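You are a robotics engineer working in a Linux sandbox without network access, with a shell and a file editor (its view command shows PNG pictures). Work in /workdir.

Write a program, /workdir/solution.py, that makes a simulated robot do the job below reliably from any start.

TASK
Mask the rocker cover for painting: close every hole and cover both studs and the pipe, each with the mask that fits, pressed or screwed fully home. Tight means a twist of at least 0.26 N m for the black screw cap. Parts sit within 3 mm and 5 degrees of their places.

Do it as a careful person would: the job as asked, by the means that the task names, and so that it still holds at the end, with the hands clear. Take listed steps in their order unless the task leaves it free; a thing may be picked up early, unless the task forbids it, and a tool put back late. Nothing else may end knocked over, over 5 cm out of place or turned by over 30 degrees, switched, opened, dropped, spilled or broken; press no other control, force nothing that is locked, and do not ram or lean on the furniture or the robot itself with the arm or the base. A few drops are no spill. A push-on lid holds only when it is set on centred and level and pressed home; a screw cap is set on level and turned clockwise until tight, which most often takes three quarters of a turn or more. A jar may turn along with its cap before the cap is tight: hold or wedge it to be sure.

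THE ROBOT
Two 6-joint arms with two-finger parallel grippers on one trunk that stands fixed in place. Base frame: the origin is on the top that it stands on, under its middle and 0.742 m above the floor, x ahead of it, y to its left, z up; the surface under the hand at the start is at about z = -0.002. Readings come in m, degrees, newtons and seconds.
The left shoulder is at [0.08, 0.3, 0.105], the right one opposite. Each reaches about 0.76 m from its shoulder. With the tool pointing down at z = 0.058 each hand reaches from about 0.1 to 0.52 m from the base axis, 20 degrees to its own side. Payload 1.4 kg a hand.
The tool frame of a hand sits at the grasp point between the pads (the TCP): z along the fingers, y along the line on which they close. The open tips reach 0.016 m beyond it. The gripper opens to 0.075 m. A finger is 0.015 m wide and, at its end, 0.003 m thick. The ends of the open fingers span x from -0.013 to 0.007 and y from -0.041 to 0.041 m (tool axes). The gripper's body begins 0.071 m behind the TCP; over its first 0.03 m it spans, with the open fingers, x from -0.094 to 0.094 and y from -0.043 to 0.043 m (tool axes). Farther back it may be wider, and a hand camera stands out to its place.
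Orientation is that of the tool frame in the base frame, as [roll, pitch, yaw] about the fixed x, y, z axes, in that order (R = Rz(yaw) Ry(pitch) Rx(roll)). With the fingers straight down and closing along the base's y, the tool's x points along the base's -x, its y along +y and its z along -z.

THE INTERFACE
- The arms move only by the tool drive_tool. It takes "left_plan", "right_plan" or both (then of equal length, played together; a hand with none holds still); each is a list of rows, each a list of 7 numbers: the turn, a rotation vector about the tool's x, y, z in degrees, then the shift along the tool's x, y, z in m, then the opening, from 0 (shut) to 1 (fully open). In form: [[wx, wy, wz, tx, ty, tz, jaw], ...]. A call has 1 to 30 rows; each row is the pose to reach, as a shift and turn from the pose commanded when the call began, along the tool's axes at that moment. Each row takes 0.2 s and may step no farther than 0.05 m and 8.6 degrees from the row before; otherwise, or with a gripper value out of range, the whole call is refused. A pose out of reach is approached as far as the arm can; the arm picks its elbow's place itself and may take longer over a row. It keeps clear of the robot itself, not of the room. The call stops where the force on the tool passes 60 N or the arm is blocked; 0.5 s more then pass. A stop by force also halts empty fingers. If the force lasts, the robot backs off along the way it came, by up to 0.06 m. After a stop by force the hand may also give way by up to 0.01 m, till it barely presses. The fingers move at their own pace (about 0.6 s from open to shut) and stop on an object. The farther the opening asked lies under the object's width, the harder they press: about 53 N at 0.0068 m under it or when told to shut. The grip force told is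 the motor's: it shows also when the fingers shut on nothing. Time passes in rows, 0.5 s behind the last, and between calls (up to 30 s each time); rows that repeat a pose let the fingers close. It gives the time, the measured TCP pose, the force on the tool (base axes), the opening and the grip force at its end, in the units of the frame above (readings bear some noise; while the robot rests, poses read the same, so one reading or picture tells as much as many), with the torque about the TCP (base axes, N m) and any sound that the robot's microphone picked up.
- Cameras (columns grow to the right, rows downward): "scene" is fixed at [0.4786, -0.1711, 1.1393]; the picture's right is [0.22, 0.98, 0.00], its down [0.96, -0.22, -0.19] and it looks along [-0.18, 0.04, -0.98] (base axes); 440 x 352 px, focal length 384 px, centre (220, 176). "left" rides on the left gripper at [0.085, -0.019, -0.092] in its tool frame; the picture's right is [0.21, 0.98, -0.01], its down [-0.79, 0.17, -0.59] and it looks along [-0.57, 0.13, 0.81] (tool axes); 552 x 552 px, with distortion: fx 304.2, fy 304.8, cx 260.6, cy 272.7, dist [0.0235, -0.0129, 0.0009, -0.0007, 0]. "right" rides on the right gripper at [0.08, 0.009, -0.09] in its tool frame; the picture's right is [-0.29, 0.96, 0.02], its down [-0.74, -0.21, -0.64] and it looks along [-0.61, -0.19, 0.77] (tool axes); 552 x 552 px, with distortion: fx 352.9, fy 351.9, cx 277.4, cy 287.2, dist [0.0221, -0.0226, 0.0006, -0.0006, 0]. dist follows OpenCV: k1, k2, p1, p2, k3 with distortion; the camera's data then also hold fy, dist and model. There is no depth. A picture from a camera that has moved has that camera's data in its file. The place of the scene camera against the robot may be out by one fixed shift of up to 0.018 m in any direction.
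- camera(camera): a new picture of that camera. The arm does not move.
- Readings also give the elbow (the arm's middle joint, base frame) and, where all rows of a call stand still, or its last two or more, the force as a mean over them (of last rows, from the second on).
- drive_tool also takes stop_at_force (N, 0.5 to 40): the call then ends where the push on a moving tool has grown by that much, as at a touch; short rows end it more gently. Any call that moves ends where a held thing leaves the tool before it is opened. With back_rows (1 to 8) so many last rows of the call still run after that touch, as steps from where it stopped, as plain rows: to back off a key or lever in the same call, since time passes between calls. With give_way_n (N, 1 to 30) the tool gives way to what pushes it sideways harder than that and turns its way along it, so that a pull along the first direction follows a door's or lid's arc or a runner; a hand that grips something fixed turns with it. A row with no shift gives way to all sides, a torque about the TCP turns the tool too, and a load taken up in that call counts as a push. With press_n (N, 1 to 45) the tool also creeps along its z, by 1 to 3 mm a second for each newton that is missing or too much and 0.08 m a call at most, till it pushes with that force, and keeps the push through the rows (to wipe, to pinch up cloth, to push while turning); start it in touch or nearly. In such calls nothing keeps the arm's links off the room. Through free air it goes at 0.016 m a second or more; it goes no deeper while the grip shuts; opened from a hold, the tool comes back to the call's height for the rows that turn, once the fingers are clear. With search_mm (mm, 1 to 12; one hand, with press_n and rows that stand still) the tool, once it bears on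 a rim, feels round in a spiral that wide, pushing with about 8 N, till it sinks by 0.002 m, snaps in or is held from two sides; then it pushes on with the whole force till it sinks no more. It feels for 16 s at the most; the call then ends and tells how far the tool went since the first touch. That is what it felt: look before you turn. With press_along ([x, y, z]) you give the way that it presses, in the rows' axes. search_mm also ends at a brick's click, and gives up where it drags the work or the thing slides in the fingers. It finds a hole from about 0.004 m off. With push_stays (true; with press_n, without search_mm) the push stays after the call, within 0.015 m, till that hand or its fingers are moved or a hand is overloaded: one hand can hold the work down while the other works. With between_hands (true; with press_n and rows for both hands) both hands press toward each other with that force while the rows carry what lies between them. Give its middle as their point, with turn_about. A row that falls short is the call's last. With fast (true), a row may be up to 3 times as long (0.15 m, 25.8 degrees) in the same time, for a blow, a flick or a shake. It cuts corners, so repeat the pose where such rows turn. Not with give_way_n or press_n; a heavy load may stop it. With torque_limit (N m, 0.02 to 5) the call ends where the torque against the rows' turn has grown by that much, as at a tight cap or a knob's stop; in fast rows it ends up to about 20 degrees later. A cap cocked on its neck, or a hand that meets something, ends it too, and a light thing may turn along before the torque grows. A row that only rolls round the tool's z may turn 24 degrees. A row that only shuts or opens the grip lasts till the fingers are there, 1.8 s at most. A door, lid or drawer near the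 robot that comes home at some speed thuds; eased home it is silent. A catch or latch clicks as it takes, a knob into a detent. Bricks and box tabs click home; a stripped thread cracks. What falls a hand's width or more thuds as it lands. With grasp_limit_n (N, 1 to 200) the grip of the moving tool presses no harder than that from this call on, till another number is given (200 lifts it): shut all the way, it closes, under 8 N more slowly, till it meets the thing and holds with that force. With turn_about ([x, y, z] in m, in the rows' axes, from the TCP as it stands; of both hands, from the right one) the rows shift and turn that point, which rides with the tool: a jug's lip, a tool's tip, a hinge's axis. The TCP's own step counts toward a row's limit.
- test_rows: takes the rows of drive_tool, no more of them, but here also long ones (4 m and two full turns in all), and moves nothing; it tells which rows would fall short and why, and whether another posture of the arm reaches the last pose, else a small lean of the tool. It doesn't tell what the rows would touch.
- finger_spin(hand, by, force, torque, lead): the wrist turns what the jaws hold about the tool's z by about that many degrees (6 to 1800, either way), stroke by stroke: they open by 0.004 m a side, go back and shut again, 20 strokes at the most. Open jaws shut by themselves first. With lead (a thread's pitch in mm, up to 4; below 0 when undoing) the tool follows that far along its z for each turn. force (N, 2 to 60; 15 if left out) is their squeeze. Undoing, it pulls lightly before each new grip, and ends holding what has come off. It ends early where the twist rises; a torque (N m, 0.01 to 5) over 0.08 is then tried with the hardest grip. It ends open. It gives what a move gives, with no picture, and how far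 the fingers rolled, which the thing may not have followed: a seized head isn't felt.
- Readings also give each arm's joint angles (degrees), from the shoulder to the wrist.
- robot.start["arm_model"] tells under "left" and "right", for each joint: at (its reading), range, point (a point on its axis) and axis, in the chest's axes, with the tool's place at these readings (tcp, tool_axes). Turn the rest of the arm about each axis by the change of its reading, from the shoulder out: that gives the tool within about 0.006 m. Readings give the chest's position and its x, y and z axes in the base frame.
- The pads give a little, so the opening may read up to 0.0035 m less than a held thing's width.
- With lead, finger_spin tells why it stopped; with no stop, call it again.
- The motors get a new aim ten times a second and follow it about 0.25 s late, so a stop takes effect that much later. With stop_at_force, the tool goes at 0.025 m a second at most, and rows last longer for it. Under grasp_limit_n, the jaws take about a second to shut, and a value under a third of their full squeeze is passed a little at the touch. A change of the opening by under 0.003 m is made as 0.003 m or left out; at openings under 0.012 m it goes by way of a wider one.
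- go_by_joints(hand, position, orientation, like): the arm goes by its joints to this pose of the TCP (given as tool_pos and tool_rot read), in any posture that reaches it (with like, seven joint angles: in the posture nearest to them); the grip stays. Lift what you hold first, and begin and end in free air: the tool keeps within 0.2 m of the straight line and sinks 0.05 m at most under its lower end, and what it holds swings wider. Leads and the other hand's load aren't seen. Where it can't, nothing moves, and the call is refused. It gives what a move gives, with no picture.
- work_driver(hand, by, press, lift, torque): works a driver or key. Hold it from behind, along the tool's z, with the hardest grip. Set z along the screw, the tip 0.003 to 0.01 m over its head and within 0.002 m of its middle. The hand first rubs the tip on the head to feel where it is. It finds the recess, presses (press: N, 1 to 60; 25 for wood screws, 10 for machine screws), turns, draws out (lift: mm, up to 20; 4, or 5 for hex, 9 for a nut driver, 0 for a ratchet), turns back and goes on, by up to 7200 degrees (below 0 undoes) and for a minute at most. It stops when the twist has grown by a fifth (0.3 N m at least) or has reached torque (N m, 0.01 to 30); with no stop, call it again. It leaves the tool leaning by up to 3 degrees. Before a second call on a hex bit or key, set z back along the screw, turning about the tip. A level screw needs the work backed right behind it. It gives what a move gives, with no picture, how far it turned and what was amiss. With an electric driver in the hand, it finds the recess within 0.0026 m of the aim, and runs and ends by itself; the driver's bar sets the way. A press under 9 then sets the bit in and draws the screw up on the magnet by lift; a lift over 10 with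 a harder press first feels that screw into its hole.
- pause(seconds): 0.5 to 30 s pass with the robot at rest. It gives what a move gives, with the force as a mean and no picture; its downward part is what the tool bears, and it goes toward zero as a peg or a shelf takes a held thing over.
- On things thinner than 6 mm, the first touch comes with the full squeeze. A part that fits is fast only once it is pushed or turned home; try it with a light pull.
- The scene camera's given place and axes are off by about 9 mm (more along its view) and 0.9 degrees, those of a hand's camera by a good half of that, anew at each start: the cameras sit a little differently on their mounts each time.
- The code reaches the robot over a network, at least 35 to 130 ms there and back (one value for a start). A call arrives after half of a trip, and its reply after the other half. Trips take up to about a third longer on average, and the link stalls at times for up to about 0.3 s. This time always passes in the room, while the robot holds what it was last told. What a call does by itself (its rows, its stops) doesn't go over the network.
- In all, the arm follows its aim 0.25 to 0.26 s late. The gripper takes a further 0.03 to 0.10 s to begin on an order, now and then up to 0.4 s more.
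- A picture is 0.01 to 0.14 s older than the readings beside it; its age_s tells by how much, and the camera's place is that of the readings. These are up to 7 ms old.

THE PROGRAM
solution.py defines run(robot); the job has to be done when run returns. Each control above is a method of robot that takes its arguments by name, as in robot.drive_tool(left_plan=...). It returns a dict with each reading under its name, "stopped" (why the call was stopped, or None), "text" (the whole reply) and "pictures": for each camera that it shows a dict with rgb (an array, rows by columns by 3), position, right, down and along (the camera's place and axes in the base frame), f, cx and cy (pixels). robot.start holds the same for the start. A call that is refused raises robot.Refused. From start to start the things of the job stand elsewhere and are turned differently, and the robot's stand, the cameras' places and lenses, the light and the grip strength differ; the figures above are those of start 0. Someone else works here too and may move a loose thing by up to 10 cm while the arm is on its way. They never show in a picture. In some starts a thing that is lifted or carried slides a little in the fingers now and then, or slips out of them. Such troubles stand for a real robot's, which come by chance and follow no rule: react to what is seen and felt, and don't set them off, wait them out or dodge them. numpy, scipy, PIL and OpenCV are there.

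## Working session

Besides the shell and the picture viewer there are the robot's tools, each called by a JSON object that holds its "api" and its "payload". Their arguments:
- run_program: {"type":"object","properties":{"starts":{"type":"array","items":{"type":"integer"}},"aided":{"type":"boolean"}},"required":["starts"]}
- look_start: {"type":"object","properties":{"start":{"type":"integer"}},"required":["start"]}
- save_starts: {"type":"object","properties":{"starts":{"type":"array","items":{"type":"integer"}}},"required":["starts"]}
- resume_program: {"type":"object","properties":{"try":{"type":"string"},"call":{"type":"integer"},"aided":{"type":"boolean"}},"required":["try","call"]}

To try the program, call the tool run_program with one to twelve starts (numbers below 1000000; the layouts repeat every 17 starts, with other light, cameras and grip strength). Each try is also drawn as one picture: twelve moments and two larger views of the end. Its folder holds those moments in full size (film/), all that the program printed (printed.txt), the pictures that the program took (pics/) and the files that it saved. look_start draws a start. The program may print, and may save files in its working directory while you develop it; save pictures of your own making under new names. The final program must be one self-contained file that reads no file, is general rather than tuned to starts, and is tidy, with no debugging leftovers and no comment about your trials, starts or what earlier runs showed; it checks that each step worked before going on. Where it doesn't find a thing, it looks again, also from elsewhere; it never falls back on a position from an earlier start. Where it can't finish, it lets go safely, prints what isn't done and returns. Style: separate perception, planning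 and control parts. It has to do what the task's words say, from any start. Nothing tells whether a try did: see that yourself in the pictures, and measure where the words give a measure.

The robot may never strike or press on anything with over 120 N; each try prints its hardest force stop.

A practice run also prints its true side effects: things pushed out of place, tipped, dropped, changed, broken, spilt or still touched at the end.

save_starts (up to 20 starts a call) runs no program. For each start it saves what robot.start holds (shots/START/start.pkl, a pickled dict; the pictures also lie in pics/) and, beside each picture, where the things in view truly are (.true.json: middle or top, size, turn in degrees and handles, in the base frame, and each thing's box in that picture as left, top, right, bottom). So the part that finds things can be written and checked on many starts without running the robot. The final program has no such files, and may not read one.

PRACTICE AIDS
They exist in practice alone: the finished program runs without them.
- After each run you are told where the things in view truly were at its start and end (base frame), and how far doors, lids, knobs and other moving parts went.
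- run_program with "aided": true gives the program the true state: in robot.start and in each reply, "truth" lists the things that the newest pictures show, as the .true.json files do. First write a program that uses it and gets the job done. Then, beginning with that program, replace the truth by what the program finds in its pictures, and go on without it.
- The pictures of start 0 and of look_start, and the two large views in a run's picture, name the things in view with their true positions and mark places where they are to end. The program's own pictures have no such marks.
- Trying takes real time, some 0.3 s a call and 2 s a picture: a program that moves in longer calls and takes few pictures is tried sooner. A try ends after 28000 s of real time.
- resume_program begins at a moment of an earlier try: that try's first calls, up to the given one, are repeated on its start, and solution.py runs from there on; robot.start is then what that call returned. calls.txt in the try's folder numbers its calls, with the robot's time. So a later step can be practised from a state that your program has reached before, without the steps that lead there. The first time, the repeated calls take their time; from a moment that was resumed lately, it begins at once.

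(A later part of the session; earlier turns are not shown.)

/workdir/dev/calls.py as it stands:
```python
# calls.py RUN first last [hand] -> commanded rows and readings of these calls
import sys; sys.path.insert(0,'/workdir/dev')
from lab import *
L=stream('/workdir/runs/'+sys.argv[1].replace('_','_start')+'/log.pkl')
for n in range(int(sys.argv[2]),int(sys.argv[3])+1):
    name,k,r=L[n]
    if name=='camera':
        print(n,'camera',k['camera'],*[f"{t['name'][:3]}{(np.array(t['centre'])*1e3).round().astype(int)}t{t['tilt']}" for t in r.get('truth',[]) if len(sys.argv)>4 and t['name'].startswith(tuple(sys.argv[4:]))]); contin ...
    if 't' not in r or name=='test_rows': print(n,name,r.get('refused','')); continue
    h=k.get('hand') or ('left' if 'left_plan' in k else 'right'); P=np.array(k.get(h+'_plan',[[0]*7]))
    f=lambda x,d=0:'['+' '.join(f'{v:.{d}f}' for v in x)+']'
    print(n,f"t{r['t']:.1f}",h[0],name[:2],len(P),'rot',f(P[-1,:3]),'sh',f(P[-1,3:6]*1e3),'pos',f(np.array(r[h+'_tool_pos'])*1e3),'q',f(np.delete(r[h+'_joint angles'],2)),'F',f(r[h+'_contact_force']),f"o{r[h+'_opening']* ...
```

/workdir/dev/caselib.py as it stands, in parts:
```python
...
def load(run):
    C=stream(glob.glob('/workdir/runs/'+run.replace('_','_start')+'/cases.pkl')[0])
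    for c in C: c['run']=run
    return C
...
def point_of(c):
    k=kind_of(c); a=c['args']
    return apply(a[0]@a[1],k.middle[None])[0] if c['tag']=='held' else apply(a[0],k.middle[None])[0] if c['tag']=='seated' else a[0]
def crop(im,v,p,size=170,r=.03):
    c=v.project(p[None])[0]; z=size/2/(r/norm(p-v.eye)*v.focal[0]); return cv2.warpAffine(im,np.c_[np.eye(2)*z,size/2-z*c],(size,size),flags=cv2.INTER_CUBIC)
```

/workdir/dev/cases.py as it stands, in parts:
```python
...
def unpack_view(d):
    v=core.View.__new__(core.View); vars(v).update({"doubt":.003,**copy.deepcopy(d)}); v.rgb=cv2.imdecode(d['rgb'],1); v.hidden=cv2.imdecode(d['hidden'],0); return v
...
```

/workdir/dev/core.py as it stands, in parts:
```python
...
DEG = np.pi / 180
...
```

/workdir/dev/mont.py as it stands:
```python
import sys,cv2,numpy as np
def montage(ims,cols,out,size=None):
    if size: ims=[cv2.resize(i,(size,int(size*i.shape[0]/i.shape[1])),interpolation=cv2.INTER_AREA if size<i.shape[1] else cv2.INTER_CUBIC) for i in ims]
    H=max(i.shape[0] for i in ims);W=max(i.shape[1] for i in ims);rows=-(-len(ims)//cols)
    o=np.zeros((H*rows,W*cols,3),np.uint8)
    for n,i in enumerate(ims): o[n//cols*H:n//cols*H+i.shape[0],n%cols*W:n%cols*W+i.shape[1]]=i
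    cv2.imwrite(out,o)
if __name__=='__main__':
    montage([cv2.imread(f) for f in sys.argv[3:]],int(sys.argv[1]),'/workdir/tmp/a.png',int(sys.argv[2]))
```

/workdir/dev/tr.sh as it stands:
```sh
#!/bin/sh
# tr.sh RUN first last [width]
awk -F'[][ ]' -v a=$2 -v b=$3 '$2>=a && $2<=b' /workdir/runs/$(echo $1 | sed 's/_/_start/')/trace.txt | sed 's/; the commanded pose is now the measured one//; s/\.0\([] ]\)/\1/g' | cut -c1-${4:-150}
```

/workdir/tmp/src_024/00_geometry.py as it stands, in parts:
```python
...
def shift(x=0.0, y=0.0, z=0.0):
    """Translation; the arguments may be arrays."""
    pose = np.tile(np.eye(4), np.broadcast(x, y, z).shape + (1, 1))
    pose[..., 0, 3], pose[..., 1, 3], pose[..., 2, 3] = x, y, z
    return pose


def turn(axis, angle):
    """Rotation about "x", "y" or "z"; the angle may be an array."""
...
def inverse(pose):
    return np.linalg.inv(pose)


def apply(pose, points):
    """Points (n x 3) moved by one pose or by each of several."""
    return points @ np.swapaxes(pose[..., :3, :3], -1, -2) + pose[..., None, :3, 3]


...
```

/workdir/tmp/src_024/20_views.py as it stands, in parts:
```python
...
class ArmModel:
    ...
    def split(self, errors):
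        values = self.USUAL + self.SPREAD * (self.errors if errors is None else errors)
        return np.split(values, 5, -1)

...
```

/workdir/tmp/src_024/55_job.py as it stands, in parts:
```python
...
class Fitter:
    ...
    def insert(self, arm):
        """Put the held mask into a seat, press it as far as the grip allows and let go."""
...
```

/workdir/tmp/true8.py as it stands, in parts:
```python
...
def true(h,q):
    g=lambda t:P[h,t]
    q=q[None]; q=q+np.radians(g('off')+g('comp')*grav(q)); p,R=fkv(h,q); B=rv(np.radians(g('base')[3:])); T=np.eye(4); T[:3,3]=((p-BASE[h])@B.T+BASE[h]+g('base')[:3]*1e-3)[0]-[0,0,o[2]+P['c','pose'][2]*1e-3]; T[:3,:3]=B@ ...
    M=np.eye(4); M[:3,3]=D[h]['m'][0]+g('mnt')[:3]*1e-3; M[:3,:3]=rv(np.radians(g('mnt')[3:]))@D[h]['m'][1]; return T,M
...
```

View /workdir/tmp/a.png

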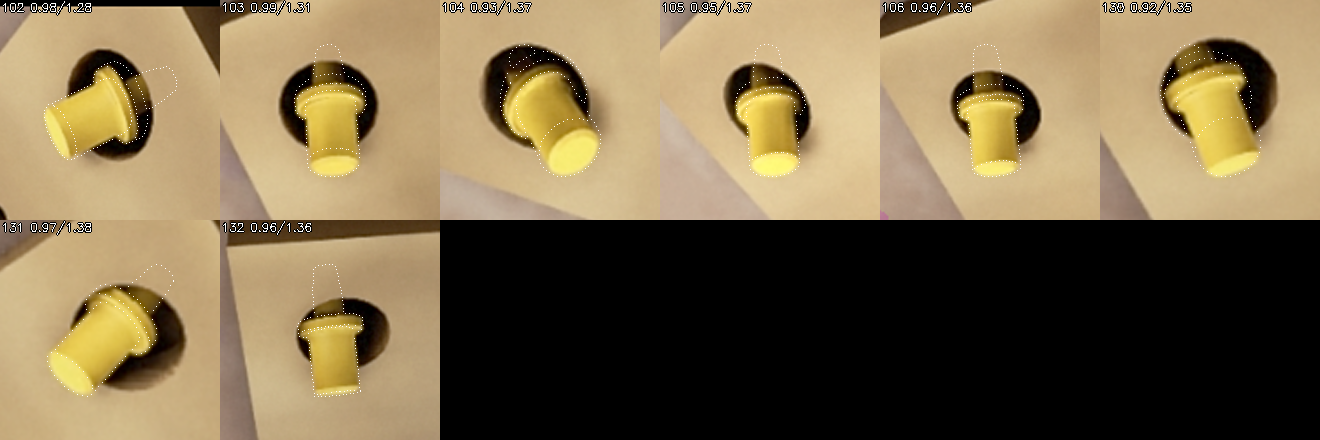

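```bash
cd /workdir && cat > tmp/x.py <<'E'
import sys,glob,collections; sys.path.insert(0,'/workdir/dev')
from lab import *
cnt=collections.defaultdict(list)
for s in range(80):
    T={}
    for f in glob.glob(f'shots/{s}/**/*.true.json',recursive=True):
        j=json.load(open(f)); j=j if isinstance(j,list) else j.get('things',j)
        for t in j: T[t['name'],tuple(t.get('centre',[]))]=t
    B=[t for t in T.values() if t['name']=='mask board']; z0=B[0]['foot_top_z'][0]
    for t in T.values():
        if t['name'].split()[0] in('black','blue','orange','red','green','yellow'):
            on=any((abs(apply(inverse(shift(*b['centre'])@turn('z',b['yaw']*DEG)),np.array([t['centre']]))[0,:2])<.078).all() for b in B)
            cnt[t['name'].split()[0],on,round((t['centre'][2]-z0)/.004)*4,round(t['tilt']/15)*15].append(s)
for k in sorted(cnt): print(k,len(cnt[k]),cnt[k][:6] if len(cnt[k])<8 else '')
E
python3 tmp/x.py
```

```text
('black', False, 16, 0) 80 
('blue', False, 16, 0) 278 
('blue', False, 16, 60) 1 [56]
('blue', False, 20, 0) 35 
('blue', False, 20, 15) 5 [5, 22, 39, 41, 73]
('green', True, 32, 0) 76 
('green', True, 36, 0) 21 
('orange', False, 12, 15) 30 
('orange', False, 12, 30) 3 [1, 18, 35]
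('orange', False, 16, 15) 35 
('orange', False, 16, 30) 12 
('red', True, 32, 0) 28 
('red', True, 36, 0) 41 
('red', True, 40, 0) 10 
('yellow', False, 8, 90) 3 [30, 47, 64]
('yellow', False, 8, 105) 278 
('yellow', False, 12, 120) 5 [0, 17, 34, 51, 68]
('yellow', True, 16, 45) 6 [8, 15, 25, 42, 49, 59]
('yellow', True, 28, 0) 5 [0, 17, 34, 51, 68]
```

```bash
cd /workdir && python3 dev/refit.py 024_0 examine,held 40 41 42 43 44 45 46 47 48 50 51 52 | cut -c1-200; sh dev/tr.sh 024_0 395 412 150
```

```text
024_0 40 held orange tilt 35/39 ov 0.96/1.31 [-3.7 -1.6 -1.6]
024_0 41 held orange tilt 8/8 ov 0.97/1.37 [-2.1 -0.5 -1.1]
024_0 42 held orange tilt 9/8 ov 0.98/1.38 [-2.8 -1.2 -1.8]
024_0 43 examine orange tilt 29/30 ov 0.99/1.65 [-2.6 -1.6 -0.4]
024_0 44 examine orange tilt 32/30 ov 0.96/1.47 [ 0.  -1.2  1.9]
024_0 45 examine orange tilt 41/30 ov 0.93/1.26 [-3.2 -0.4  2.5]
024_0 46 examine orange tilt 30/30 ov 0.99/1.61 [-2.4 -2.5 -0.2]
024_0 47 examine orange tilt 29/30 ov 0.97/1.50 [ 1.2 -4.2 -0.5]
024_0 48 examine orange tilt 29/30 ov 0.96/1.42 [ 1.2 -4.1 -1.9]
024_0 49 examine orange tilt 30/30 ov 0.98/1.62 [-4.2 -2.5  0.2]
024_0 50 examine orange tilt 23/30 ov 0.94/1.29 [-1.2 -1.5  1.7]
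024_0 51 examine orange tilt 31/30 ov 0.96/1.42 [-2.  -1.1 -0.1]
024_0 52 examine orange tilt 29/30 ov 0.98/1.63 [-2.6 -2.  -0.2]
cpu 13
[395 t478] examine #38 orange [251.3 304.6 16.3] tilt 32 ov 0.98/1.48 0
[395 t478] plan left 2.35 0 46.4 -10 [-48 -16 155 41 -39 47]
[398 t484] examine #39 orange [252 305.2 15] tilt 30 ov 0.99/1.59 0
[405 t496] grip [0 0.4 -0.3] 32.4 31 53
[407 t498] held #40 orange tilt 35 ov 0.96/1.31 [-8 -0.3 -0.1 -0 4.4 0.8]
[412 t505] held #41 orange tilt 8 ov 0.97/1.37 [-0.2 -0.2 -0.9 0.8 6.7 0.6]
[412 t505] SETBACK orange sensor mask it can't be brought over a seat ['advance', 'insert', 'bring_over']
```

View /workdir/tmp/a.png

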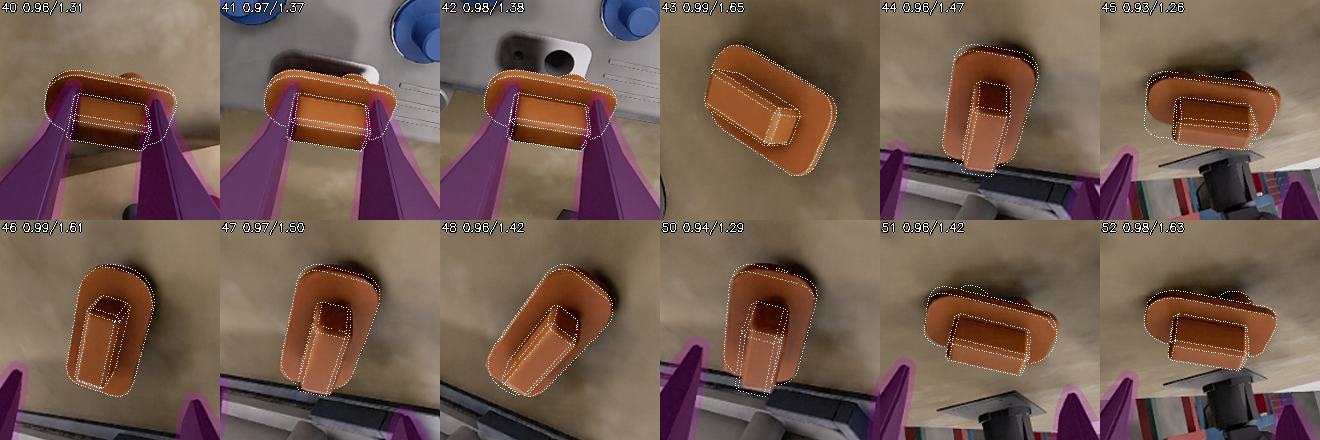

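```bash
cd /workdir && for s in 0 1 2 3 4 5 6 8; do grep -B3 "SETBACK.*fell short" runs/024_start$s/trace.txt | grep -E "stopped|SETBACK|examine|handover" | sed "s/^/$s /" | cut -c1-230 | head -12; done
```

```text
0 [1047 t1380] examine #142 red [84.4 -114.2 12.3] tilt 88 ov 0.99/1.35 0
0 [1050 t1388] stopped None ["right hand out of reach, approached as far as the arm can: row 13 (row 13: the arm would meet the robot's body; short by 0.023 m and 5.0 degrees)"]
0 [1052 t1390] SETBACK red pipe cap the arm fell short ['pick', 'approach', 'go', 'travel', 'travel', 'command']
0 [1071 t1415] examine #143 red [84.1 -114.7 12.3] tilt 88 ov 0.98/1.35 0
0 [1074 t1422] stopped None ["right hand out of reach, approached as far as the arm can: row 12 (row 12: the arm would meet the robot's body; short by 0.01 m and 2.0 degrees)"]
0 [1076 t1424] SETBACK red pipe cap the arm fell short ['pick', 'approach', 'go', 'travel', 'travel', 'command']
0 [1165 t1513] SETBACK search no free way ['look_around', 'go_viewing', 'go', 'travel']
0 [1168 t1520] stopped None ['right hand out of reach, approached as far as the arm can: row 9 (row 9: the arm would meet the other arm; short by 0.007 m and 1.0 degrees)']
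0 [1170 t1521] SETBACK search the arm fell short ['look_around', 'go_viewing', 'go', 'travel', 'travel', 'command']
1 [1080 t1305] stopped None ['left hand out of reach, approached as far as the arm can: row 11 (row 11: joint 4 at its end (1 is at the shoulder); short by 0.038 m and 5.0 degrees)']
1 [1082 t1307] SETBACK yellow bung the arm fell short ['advance', 'hand_over', 'go', 'park', 'travel', 'travel', 'command']
1 [1257 t1512] SETBACK yellow bung no free way ['advance', 'hand_over', 'approach', 'go', 'travel']
1 [1262 t1517] stopped None ['left hand out of reach, approached as far as the arm can: row 1 (row 1: joint 4 at its end (1 is at the shoulder); short by 0.014 m and 6.0 degrees)']
1 [1264 t1518] SETBACK yellow bung the arm fell short ['advance', 'hand_over', 'approach', 'go', 'travel', 'travel', 'command']
1 [1328 t1598] SETBACK yellow bung no free way ['advance', 'hand_over', 'approach', 'go', 'travel']
1 [1333 t1604] stopped None ['left hand out of reach, approached as far as the arm can: row 1 (row 1: joint 4 at its end (1 is at the shoulder); short by 0.014 m and 6.0 degrees)']
1 [1335 t1605] SETBACK yellow bung the arm fell short ['advance', 'hand_over', 'approach', 'go', 'travel', 'travel', 'command']
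1 [1597 t1932] SETBACK yellow bung no free way ['advance', 'hand_over', 'approach', 'go', 'travel']
1 [1602 t1937] stopped None ['left hand out of reach, approached as far as the arm can: row 1 (row 1: joint 4 at its end (1 is at the shoulder); short by 0.022 m and 5.0 degrees)']
1 [1604 t1939] SETBACK yellow bung the arm fell short ['advance', 'hand_over', 'approach', 'go', 'travel', 'travel', 'command']
1 [1638 t1978] stopped None ['left hand out of reach, approached as far as the arm can: row 1 (row 1: joint 4 at its end (1 is at the shoulder); short by 0.012 m and 3.0 degrees)']
4 [845 t1074] stopped None ["right hand out of reach, approached as far as the arm can: row 13 (row 13: the arm would meet the robot's body; short by 0.014 m and 3.0 degrees)"]
4 [847 t1076] SETBACK yellow bung the arm fell short ['pick', 'approach', 'go', 'travel', 'travel', 'command']
6 [1004 t1214] examine #128 blue [120.5 -230.4 19.6] tilt 1 ov 0.98/1.49 0
6 [1009 t1227] stopped None ["right hand out of reach, approached as far as the arm can: row 14 (row 14: the arm would meet the robot's body; short by 0.009 m and 5.0 degrees)"]
6 [1011 t1229] SETBACK blue bung the arm fell short ['pick', 'approach', 'go', 'travel', 'travel', 'command']
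6 [1021 t1246] examine #129 blue [119.5 -230.4 19.7] tilt 0 ov 0.98/1.46 0
6 [1024 t1254] stopped None ["right hand out of reach, approached as far as the arm can: row 12 (row 12: the arm would meet the robot's body; short by 0.008 m and 4.0 degrees)"]
6 [1026 t1256] SETBACK blue bung the arm fell short ['pick', 'approach', 'go', 'travel', 'travel', 'command']
8 [543 t759] stopped None ["left hand out of reach, approached as far as the arm can: row 13 (row 13: the arm would meet the robot's body; short by 0.016 m and 9.0 degrees)"]
8 [545 t761] SETBACK yellow bung the arm fell short ['advance', 'hand_over', 'approach', 'go', 'travel', 'travel', 'command']
8 [1158 t1577] SETBACK search no free way ['look_around', 'go_viewing', 'go', 'travel']
8 [1161 t1585] stopped None ['right hand out of reach, approached as far as the arm can: row 10 (row 10: the arm would meet the other arm; short by 0.004 m and 0.0 degrees)']
8 [1163 t1587] SETBACK search the arm fell short ['look_around', 'go_viewing', 'go', 'travel', 'travel', 'command']
```

```bash
cd /workdir && sh dev/tr.sh 024_0 712 745 150; python3 dev/calls.py 024_0 717 731 yellow | cut -c1-170;  sh dev/tr.sh 024_6 620 660 150
```

```text
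[715 t929] handover [379.1 59.4 92.9] [-17 26 94 56 40 -57] [47 -7 150 -34 7 69] 0
[716 t929] held #96 yellow tilt 71 ov 0.92/1.20 [-0 0 0.2 0.2 0.4 -0.3]
[717 t929] offered #97 yellow tilt 74 ov 0.90/1.26 [0.1 0.8 2.1]
[730 t945] grip [-4.2 9.5 1.5] 12.9 0 37.4
[732 t949] SETBACK yellow bung the fingers did not close on it as planned ['advance', 'hand_over', 'close_on']
[733 t949] held #98 yellow tilt 72 ov 0.95/1.24 [-0 -0 0 -0 0.3 0.3]
[740 t963] handover [218.6 100 91.6] [-17 -4 133 52 44 -57] [88 -14 143 0 21 -94] 20
[741 t963] held #99 yellow tilt 65 ov 0.94/1.23 [-0 -0.1 0.2 0 0.1 0.1]
[742 t963] offered #100 yellow tilt 68 ov 0.90/1.12 [0.9 2.4 1.2]
717 camera right yel[ 441 -514   25]t2 yel[355  47  96]t75 yel[ 499 -275    7]t99 yel[251  58  11]t113
718 t931.4 r dr 4 rot [-3 0 1] sh [3 -3 14] pos [328 24 108] q [47 -2 151 -44 96 70] F [-1 0 1] o26.6  
719 t932.9 r dr 5 rot [-1 -2 -2] sh [-6 7 22] pos [337 31 95] q [47 3 149 -44 96 70] F [-2 -3 -0] o26.4  
720 t934.3 r dr 4 rot [-1 1 0] sh [0 5 1] pos [338 31 94] q [47 3 148 -44 96 69] F [-4 -5 -1] o26.4  
721 t935.7 r dr 4 rot [-0 -0 2] sh [-1 3 1] pos [339 32 95] q [47 3 148 -44 96 70] F [-4 -4 1] o26.4  
722 t936.7 r dr 2 rot [-1 -1 0] sh [-3 4 1] pos [339 32 95] q [47 3 148 -44 96 70] F [-4 -4 -1] o26.2  
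723 t937.6 r dr 2 rot [-0 -0 0] sh [-1 1 0] pos [339 32 95] q [47 3 148 -44 96 70] F [-4 -4 0] o26.2  
724 t938.6 r dr 2 rot [0 -0 -0] sh [-0 -0 0] pos [339 32 95] q [47 3 148 -44 96 70] F [-4 -4 -1] o26.2  
725 t939.6 r dr 2 rot [0 0 -0] sh [0 -0 -0] pos [339 32 95] q [47 3 148 -44 96 70] F [-4 -5 -1] o26.2  
726 t940.5 r dr 2 rot [0 0 0] sh [0 0 -0] pos [339 32 95] q [47 3 148 -44 96 70] F [-4 -4 -0] o26.2  
727 t941.5 r dr 2 rot [0 0 0] sh [0 0 -0] pos [339 32 95] q [47 3 148 -44 96 70] F [-4 -4 -0] o26.2  
728 t942.5 r dr 2 rot [0 0 0] sh [0 0 -0] pos [339 32 95] q [47 3 148 -44 96 70] F [-4 -4 0] o26.2  
729 t943.4 r dr 2 rot [0 0 0] sh [0 0 -0] pos [339 32 95] q [47 3 148 -44 96 70] F [-4 -5 0] o26.2  
730 t945.2 r dr 5 rot [0 0 0] sh [0 0 -0] pos [342 36 104] q [47 3 148 -46 96 70] F [-2 -2 0] o0.0  
731 t947.0 r dr 5 rot [0 0 0] sh [0 0 -0] pos [344 37 109] q [47 3 147 -46 96 70] F [-3 -2 0] o27.0  
[624 t749] grip [-0.3 0.5 1.6] 7.42 6.2 50.8
[626 t751] held #82 yellow tilt 97 ov 0.98/1.23 [-1.5 -0 -0.3 -0.2 4.5 0.8]
[632 t768] handover [229.9 -10.7 98.3] [42 14 100 63 -24 71] [-102 -16 156 -13 -60 65] 10
[633 t768] held #83 yellow tilt 73 ov 0.96/1.24 [-0.2 -0.1 0.1 0.2 0.7 -0.6]
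[634 t768] offered #84 yellow tilt 72 ov 0.91/1.25 [-0.1 -0.7 -0.8]
[640 t777] grip [-0.3 0 -0.4] 11.9 10.5 51
[644 t782] held #85 yellow tilt 71 ov 0.91/1.18 [0.5 0 0.6 0.1 -0 0]
[649 t792] stopped stopped in row 8 (left hand): the held thing left the tool []
[651 t793] SETBACK yellow bung stopped in row 8 (left hand): the held thing left the tool ['advance', 'insert', 'bring_over', 'approach', 'go', 'trave
[654 t795] next blue bung [118.6 -231.5 17.1] 0.292 2
[657 t799] examine #86 blue [118.4 -232.3 18.6] tilt 0 ov 0.68/1.10 0
[657 t799] plan right 9.36 0 28.8 -30 [7 0 140 67 -15 29]
[658 t799] test row 19: the arm would meet the robot's body; short by 0.007 m and 0 degre
[659 t799] test row 24: the arm would meet the robot's body; short by 0.009 m and 0 degre
[660 t799] test row 21: the arm would meet the robot's body; short by 0.007 m and 0 degre
```

```bash
cd /workdir && sh dev/tr.sh 024_0 598 690 130 | grep -v examine; grep -B4 "set down green" runs/024_start5/trace.txt | grep -v examine | cut -c1-130;  grep -A1 "next green" runs/024_start1/trace.txt | cut -c1-130 | head -20
```

```text
[601 t778] grip [-0.7 -0.6 -0.9] 14 11.2 2.9
[603 t780] held #78 green tilt 27 ov 0.94/1.03 [3 0 1.7 -0.4 -27.2 0.1]
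[610 t790] set down green stud cap [150.9 76.6 7.4]
[613 t794] next green stud cap [150.9 76.6 7.4] 0 1
[616 t797] plan left -0.0309 0 28 20 [-66 -12 138 35 6 20]
[623 t809] grip [0.1 0.7 0.1] 14 11.5 2.5
[625 t811] held #81 green tilt 0 ov 0.94/1.09 [-0.3 -0.1 -0.1 0.3 -0.1 -0]
[630 t818] held #82 green tilt 0 ov 0.88/1.07 [-0.1 0 0.1 0.2 0.1 -0]
[635 t824] held #83 green tilt 1 ov 0.91/1.10 [-0 -0 -0.1 -0 0.2 0]
[635 t824] entry [0 0] [0 0.2 -1.7] 5.2 true 0.087 2
[637 t826] held #84 green tilt 2 ov 0.91/1.10 [-0.3 0 0.2 -0.4 -0.7 0.2]
[649 t838] held #85 green tilt 2 ov 0.90/1.11 [-0.1 0 -0.1 -0.1 -0.4 0]
[649 t838] entry [0 0] [-2 1.8 -11] 0.6 true 0.076 3
[650] press 4/4.5 4/4.1
[653 t844] held #86 green tilt 1 ov 0.90/1.02 [0 0.2 5.2 -0.1 -0.2 0.1]
[657 t849] seated #87 green tilt 0 ov 0.95/1.38 [-0 -0.1 1.8]
[662 t856] seated #88 green tilt 5 ov 0.95/1.35 [-1.2 -1.3 1.4]
[668] press 13/0.65 20/0.16 27/-2.5 34/-7.1 41/-8.7/snap
[676 t872] seated #89 green tilt 4 ov 0.96/1.36 [-0.8 -1.3 0.6]
[676 t872] next yellow bung [513.4 -137.8 12] 0.0274 1
[679 t875] plan right 10.3 0 26.9 110 [21 48 58 62 0 -20]
[687 t885] grip [0.4 -0.1 -0.1] 12.9 11.2 52.9
[689 t887] held #92 yellow tilt 100 ov 0.96/1.23 [-0.8 0.1 -0.7 0.1 -0.5 -0.2]
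[482 t642] plan left -0.0171 0 27.7 20 [-18 -3 127 37 0 3]
[488 t651] grip [0.0 0.5 -1.2] 13.7 12.2 7
[490 t652] held #58 green tilt 29 ov 0.94/1.05 [2.7 -0.2 2.2 0.1 -28.3 -0.0]
[495 t662] set down green stud cap [127.9 -8.0 11.0]
--
[533 t719] held #64 green tilt 47 ov 0.92/1.13 [-0.2 -0.0 0.2 -0.0 0.2 0.0]
[538 t727] held #65 green tilt 29 ov 0.93/1.06 [3.6 0.1 3.0 -0.7 -28.1 0.2]
[538 t727] SETBACK green stud cap it can't be brought over a seat ['advance', 'insert', 'bring_over']
[539 t727] held #66 green tilt 28 ov 0.92/1.16 [-0.1 -0.1 0.1 -0.4 0.5 -0.0]
[544 t737] set down green stud cap [142.6 -2.1 9.9]
[788 t957] next green stud cap [385.4 -535.8 32.6] 0.00395 1
[791 t960] examine #93 green [377.2 -540.4 31.2] tilt 0 ov 0.97/1.52 20.6
--
[794 t962] next green stud cap [332.9 98.7 32.6] 0.0124 1
[797 t965] examine #94 green [330.8 94.3 31.5] tilt 1 ov 0.97/1.52 20.6
--
[853 t1030] next green stud cap [321.0 -481.7 32.6] 0.166 1
[856 t1033] examine #103 green [319.1 -481.6 30.9] tilt 1 ov 0.96/1.51 20.6
--
[867 t1047] next green stud cap [319.5 -482.0 31.4] 0.00729 2
[870 t1048] examine #105 green [319.7 -483.2 31.5] tilt 0 ov 0.95/1.52 20.6
```

```bash
cd /workdir && python3 dev/refit.py 024_0 held 78 81 82 -v | cut -c1-200; cp tmp/a.png tmp/b.png; python3 dev/refit.py 024_5 held 58 64 65 -v | cut -c1-200; python3 -c "
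import cv2,numpy as np; cv2.imwrite('tmp/a.png',np.hstack([cv2.imread('tmp/b.png'),cv2.imread('tmp/a.png')]))"; sh dev/tr.sh 024_1 788 795 170;  sh dev/tr.sh 024_1 853 880 170
```

```text
    merits [100   0  94   7  96  19  95   5 103  27  81  30  45  59  67  62]
024_0 78 held green tilt 27/1 ov 0.94/1.03 [-3.3  0.6 -2.3]
    merits [109   0 105   0  99  10  96   9  97  15  94  19  29  59  86  58]
024_0 81 held green tilt 0/0 ov 0.94/1.09 [-3.6 -0.8  0.9]
    merits [107   0 103   0  98  14 102   5 100  26  84  25  31  60  75  58]
024_0 82 held green tilt 0/0 ov 0.88/1.07 [-2.8 -0.   0.3]
cpu 1
    merits [ 94   1  88   8  98  21  93   3 104  28  79  25  73  63  65  61]
024_5 58 held green tilt 29/2 ov 0.94/1.05 [-4.7 -0.2 -3.5]
    merits [113  47 108  47 103  50 101  46 101  57  98  46  43  77  86  63]
024_5 64 held green tilt 47/47 ov 0.92/1.13 [-2.5 -0.9 -0.1]
    merits [ 97   1  97  18 103  25  92   2 105  28  80  22  67  66  66  64]
024_5 65 held green tilt 29/1 ov 0.93/1.06 [-1.1 -0.1 -3.8]
cpu 1
[788 t957] seated #92 red tilt 0 ov 0.97/1.39 [0.1 -0.1 -0.9]
[788 t957] next green stud cap [385.4 -535.8 32.6] 0.00395 1
[791 t960] examine #93 green [377.2 -540.4 31.2] tilt 0 ov 0.97/1.52 20.6
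[791 t960] plan right -0.253 0 26.2 10 [-35 32 81 64 7 52]
[794 t962] SETBACK green stud cap there is no such mask where it seemed to be ['pick', 'examine']
[794 t962] next green stud cap [332.9 98.7 32.6] 0.0124 1
[853 t1030] seated #102 green tilt 3 ov 0.94/1.34 [-0.8 -0.5 0.1]
[853 t1030] next green stud cap [321 -481.7 32.6] 0.166 1
[856 t1033] examine #103 green [319.1 -481.6 30.9] tilt 1 ov 0.96/1.51 20.6
[856 t1033] plan right 0.815 0 26.2 10 [-31 15 106 53 0 0]
[859 t1036] examine #104 green [319.5 -482 31.4] tilt 1 ov 0.96/1.47 20.6
[863 t1042] stopped stopped in row 3 (right hand): the held thing left the tool []
[865 t1043] SETBACK green stud cap stopped in row 3 (right hand): the held thing left the tool ['pick', 'close_on', 'grip', 'set_jaw', 'command']
[867 t1047] next green stud cap [319.5 -482 31.4] 0.00729 2
[870 t1048] examine #105 green [319.7 -483.2 31.5] tilt 0 ov 0.95/1.52 20.6
[870 t1048] plan right 0.811 0 26.2 10 [-31 15 106 53 0 1]
[873 t1051] examine #106 green [319.8 -482.3 30] tilt 0 ov 0.96/1.47 20.6
```

View /workdir/tmp/a.png

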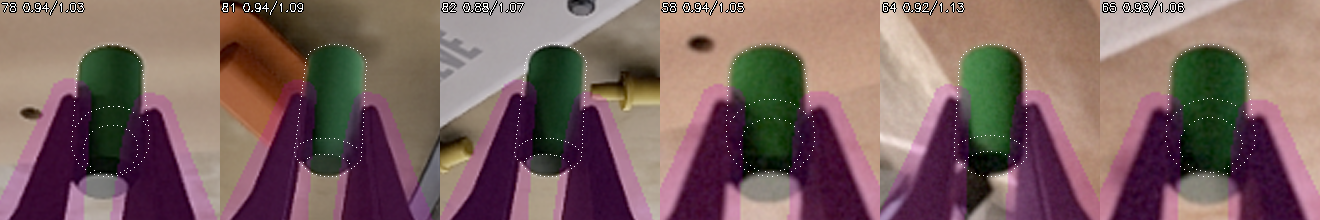

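```bash
cd /workdir && diff -rq src tmp/src_024; cat > dev/t_capsheet.py <<'E'
import sys; sys.path.insert(0,'/workdir/dev')
from caselib import *
ims=[]
for f in sorted(glob.glob('/workdir/runs/02[34]*/cases.pkl')):
    run=f.split('/')[3].replace('_start','_'); seen={}
    for c in load(run):
        if c['tag']=='held' and c['kind'].startswith(('green','red')):
            seen[c['kind']]=seen.get(c['kind'],0)+1
            if seen[c['kind']] in (2,6):
                v=cases.unpack_view(c['view']); im=crop((255*(v.rgb[...,::-1]/255.)**.7).astype('u1'),v,point_of(c),130,.022); cv2.putText(im,f"{run[2:]} {c['n']} {c['args'][2]*1e3:.0f}",(1,10),0,.35,(255,255,0)); ims.append(im)
I=ims[:40]; I+=[I[0]*0]*(-len(I)%10)
cv2.imwrite('tmp/a.png',np.vstack([np.hstack(I[i:i+10]) for i in range(0,len(I),10)]))
E
python3 dev/t_capsheet.py
```

```text
(no output)
```

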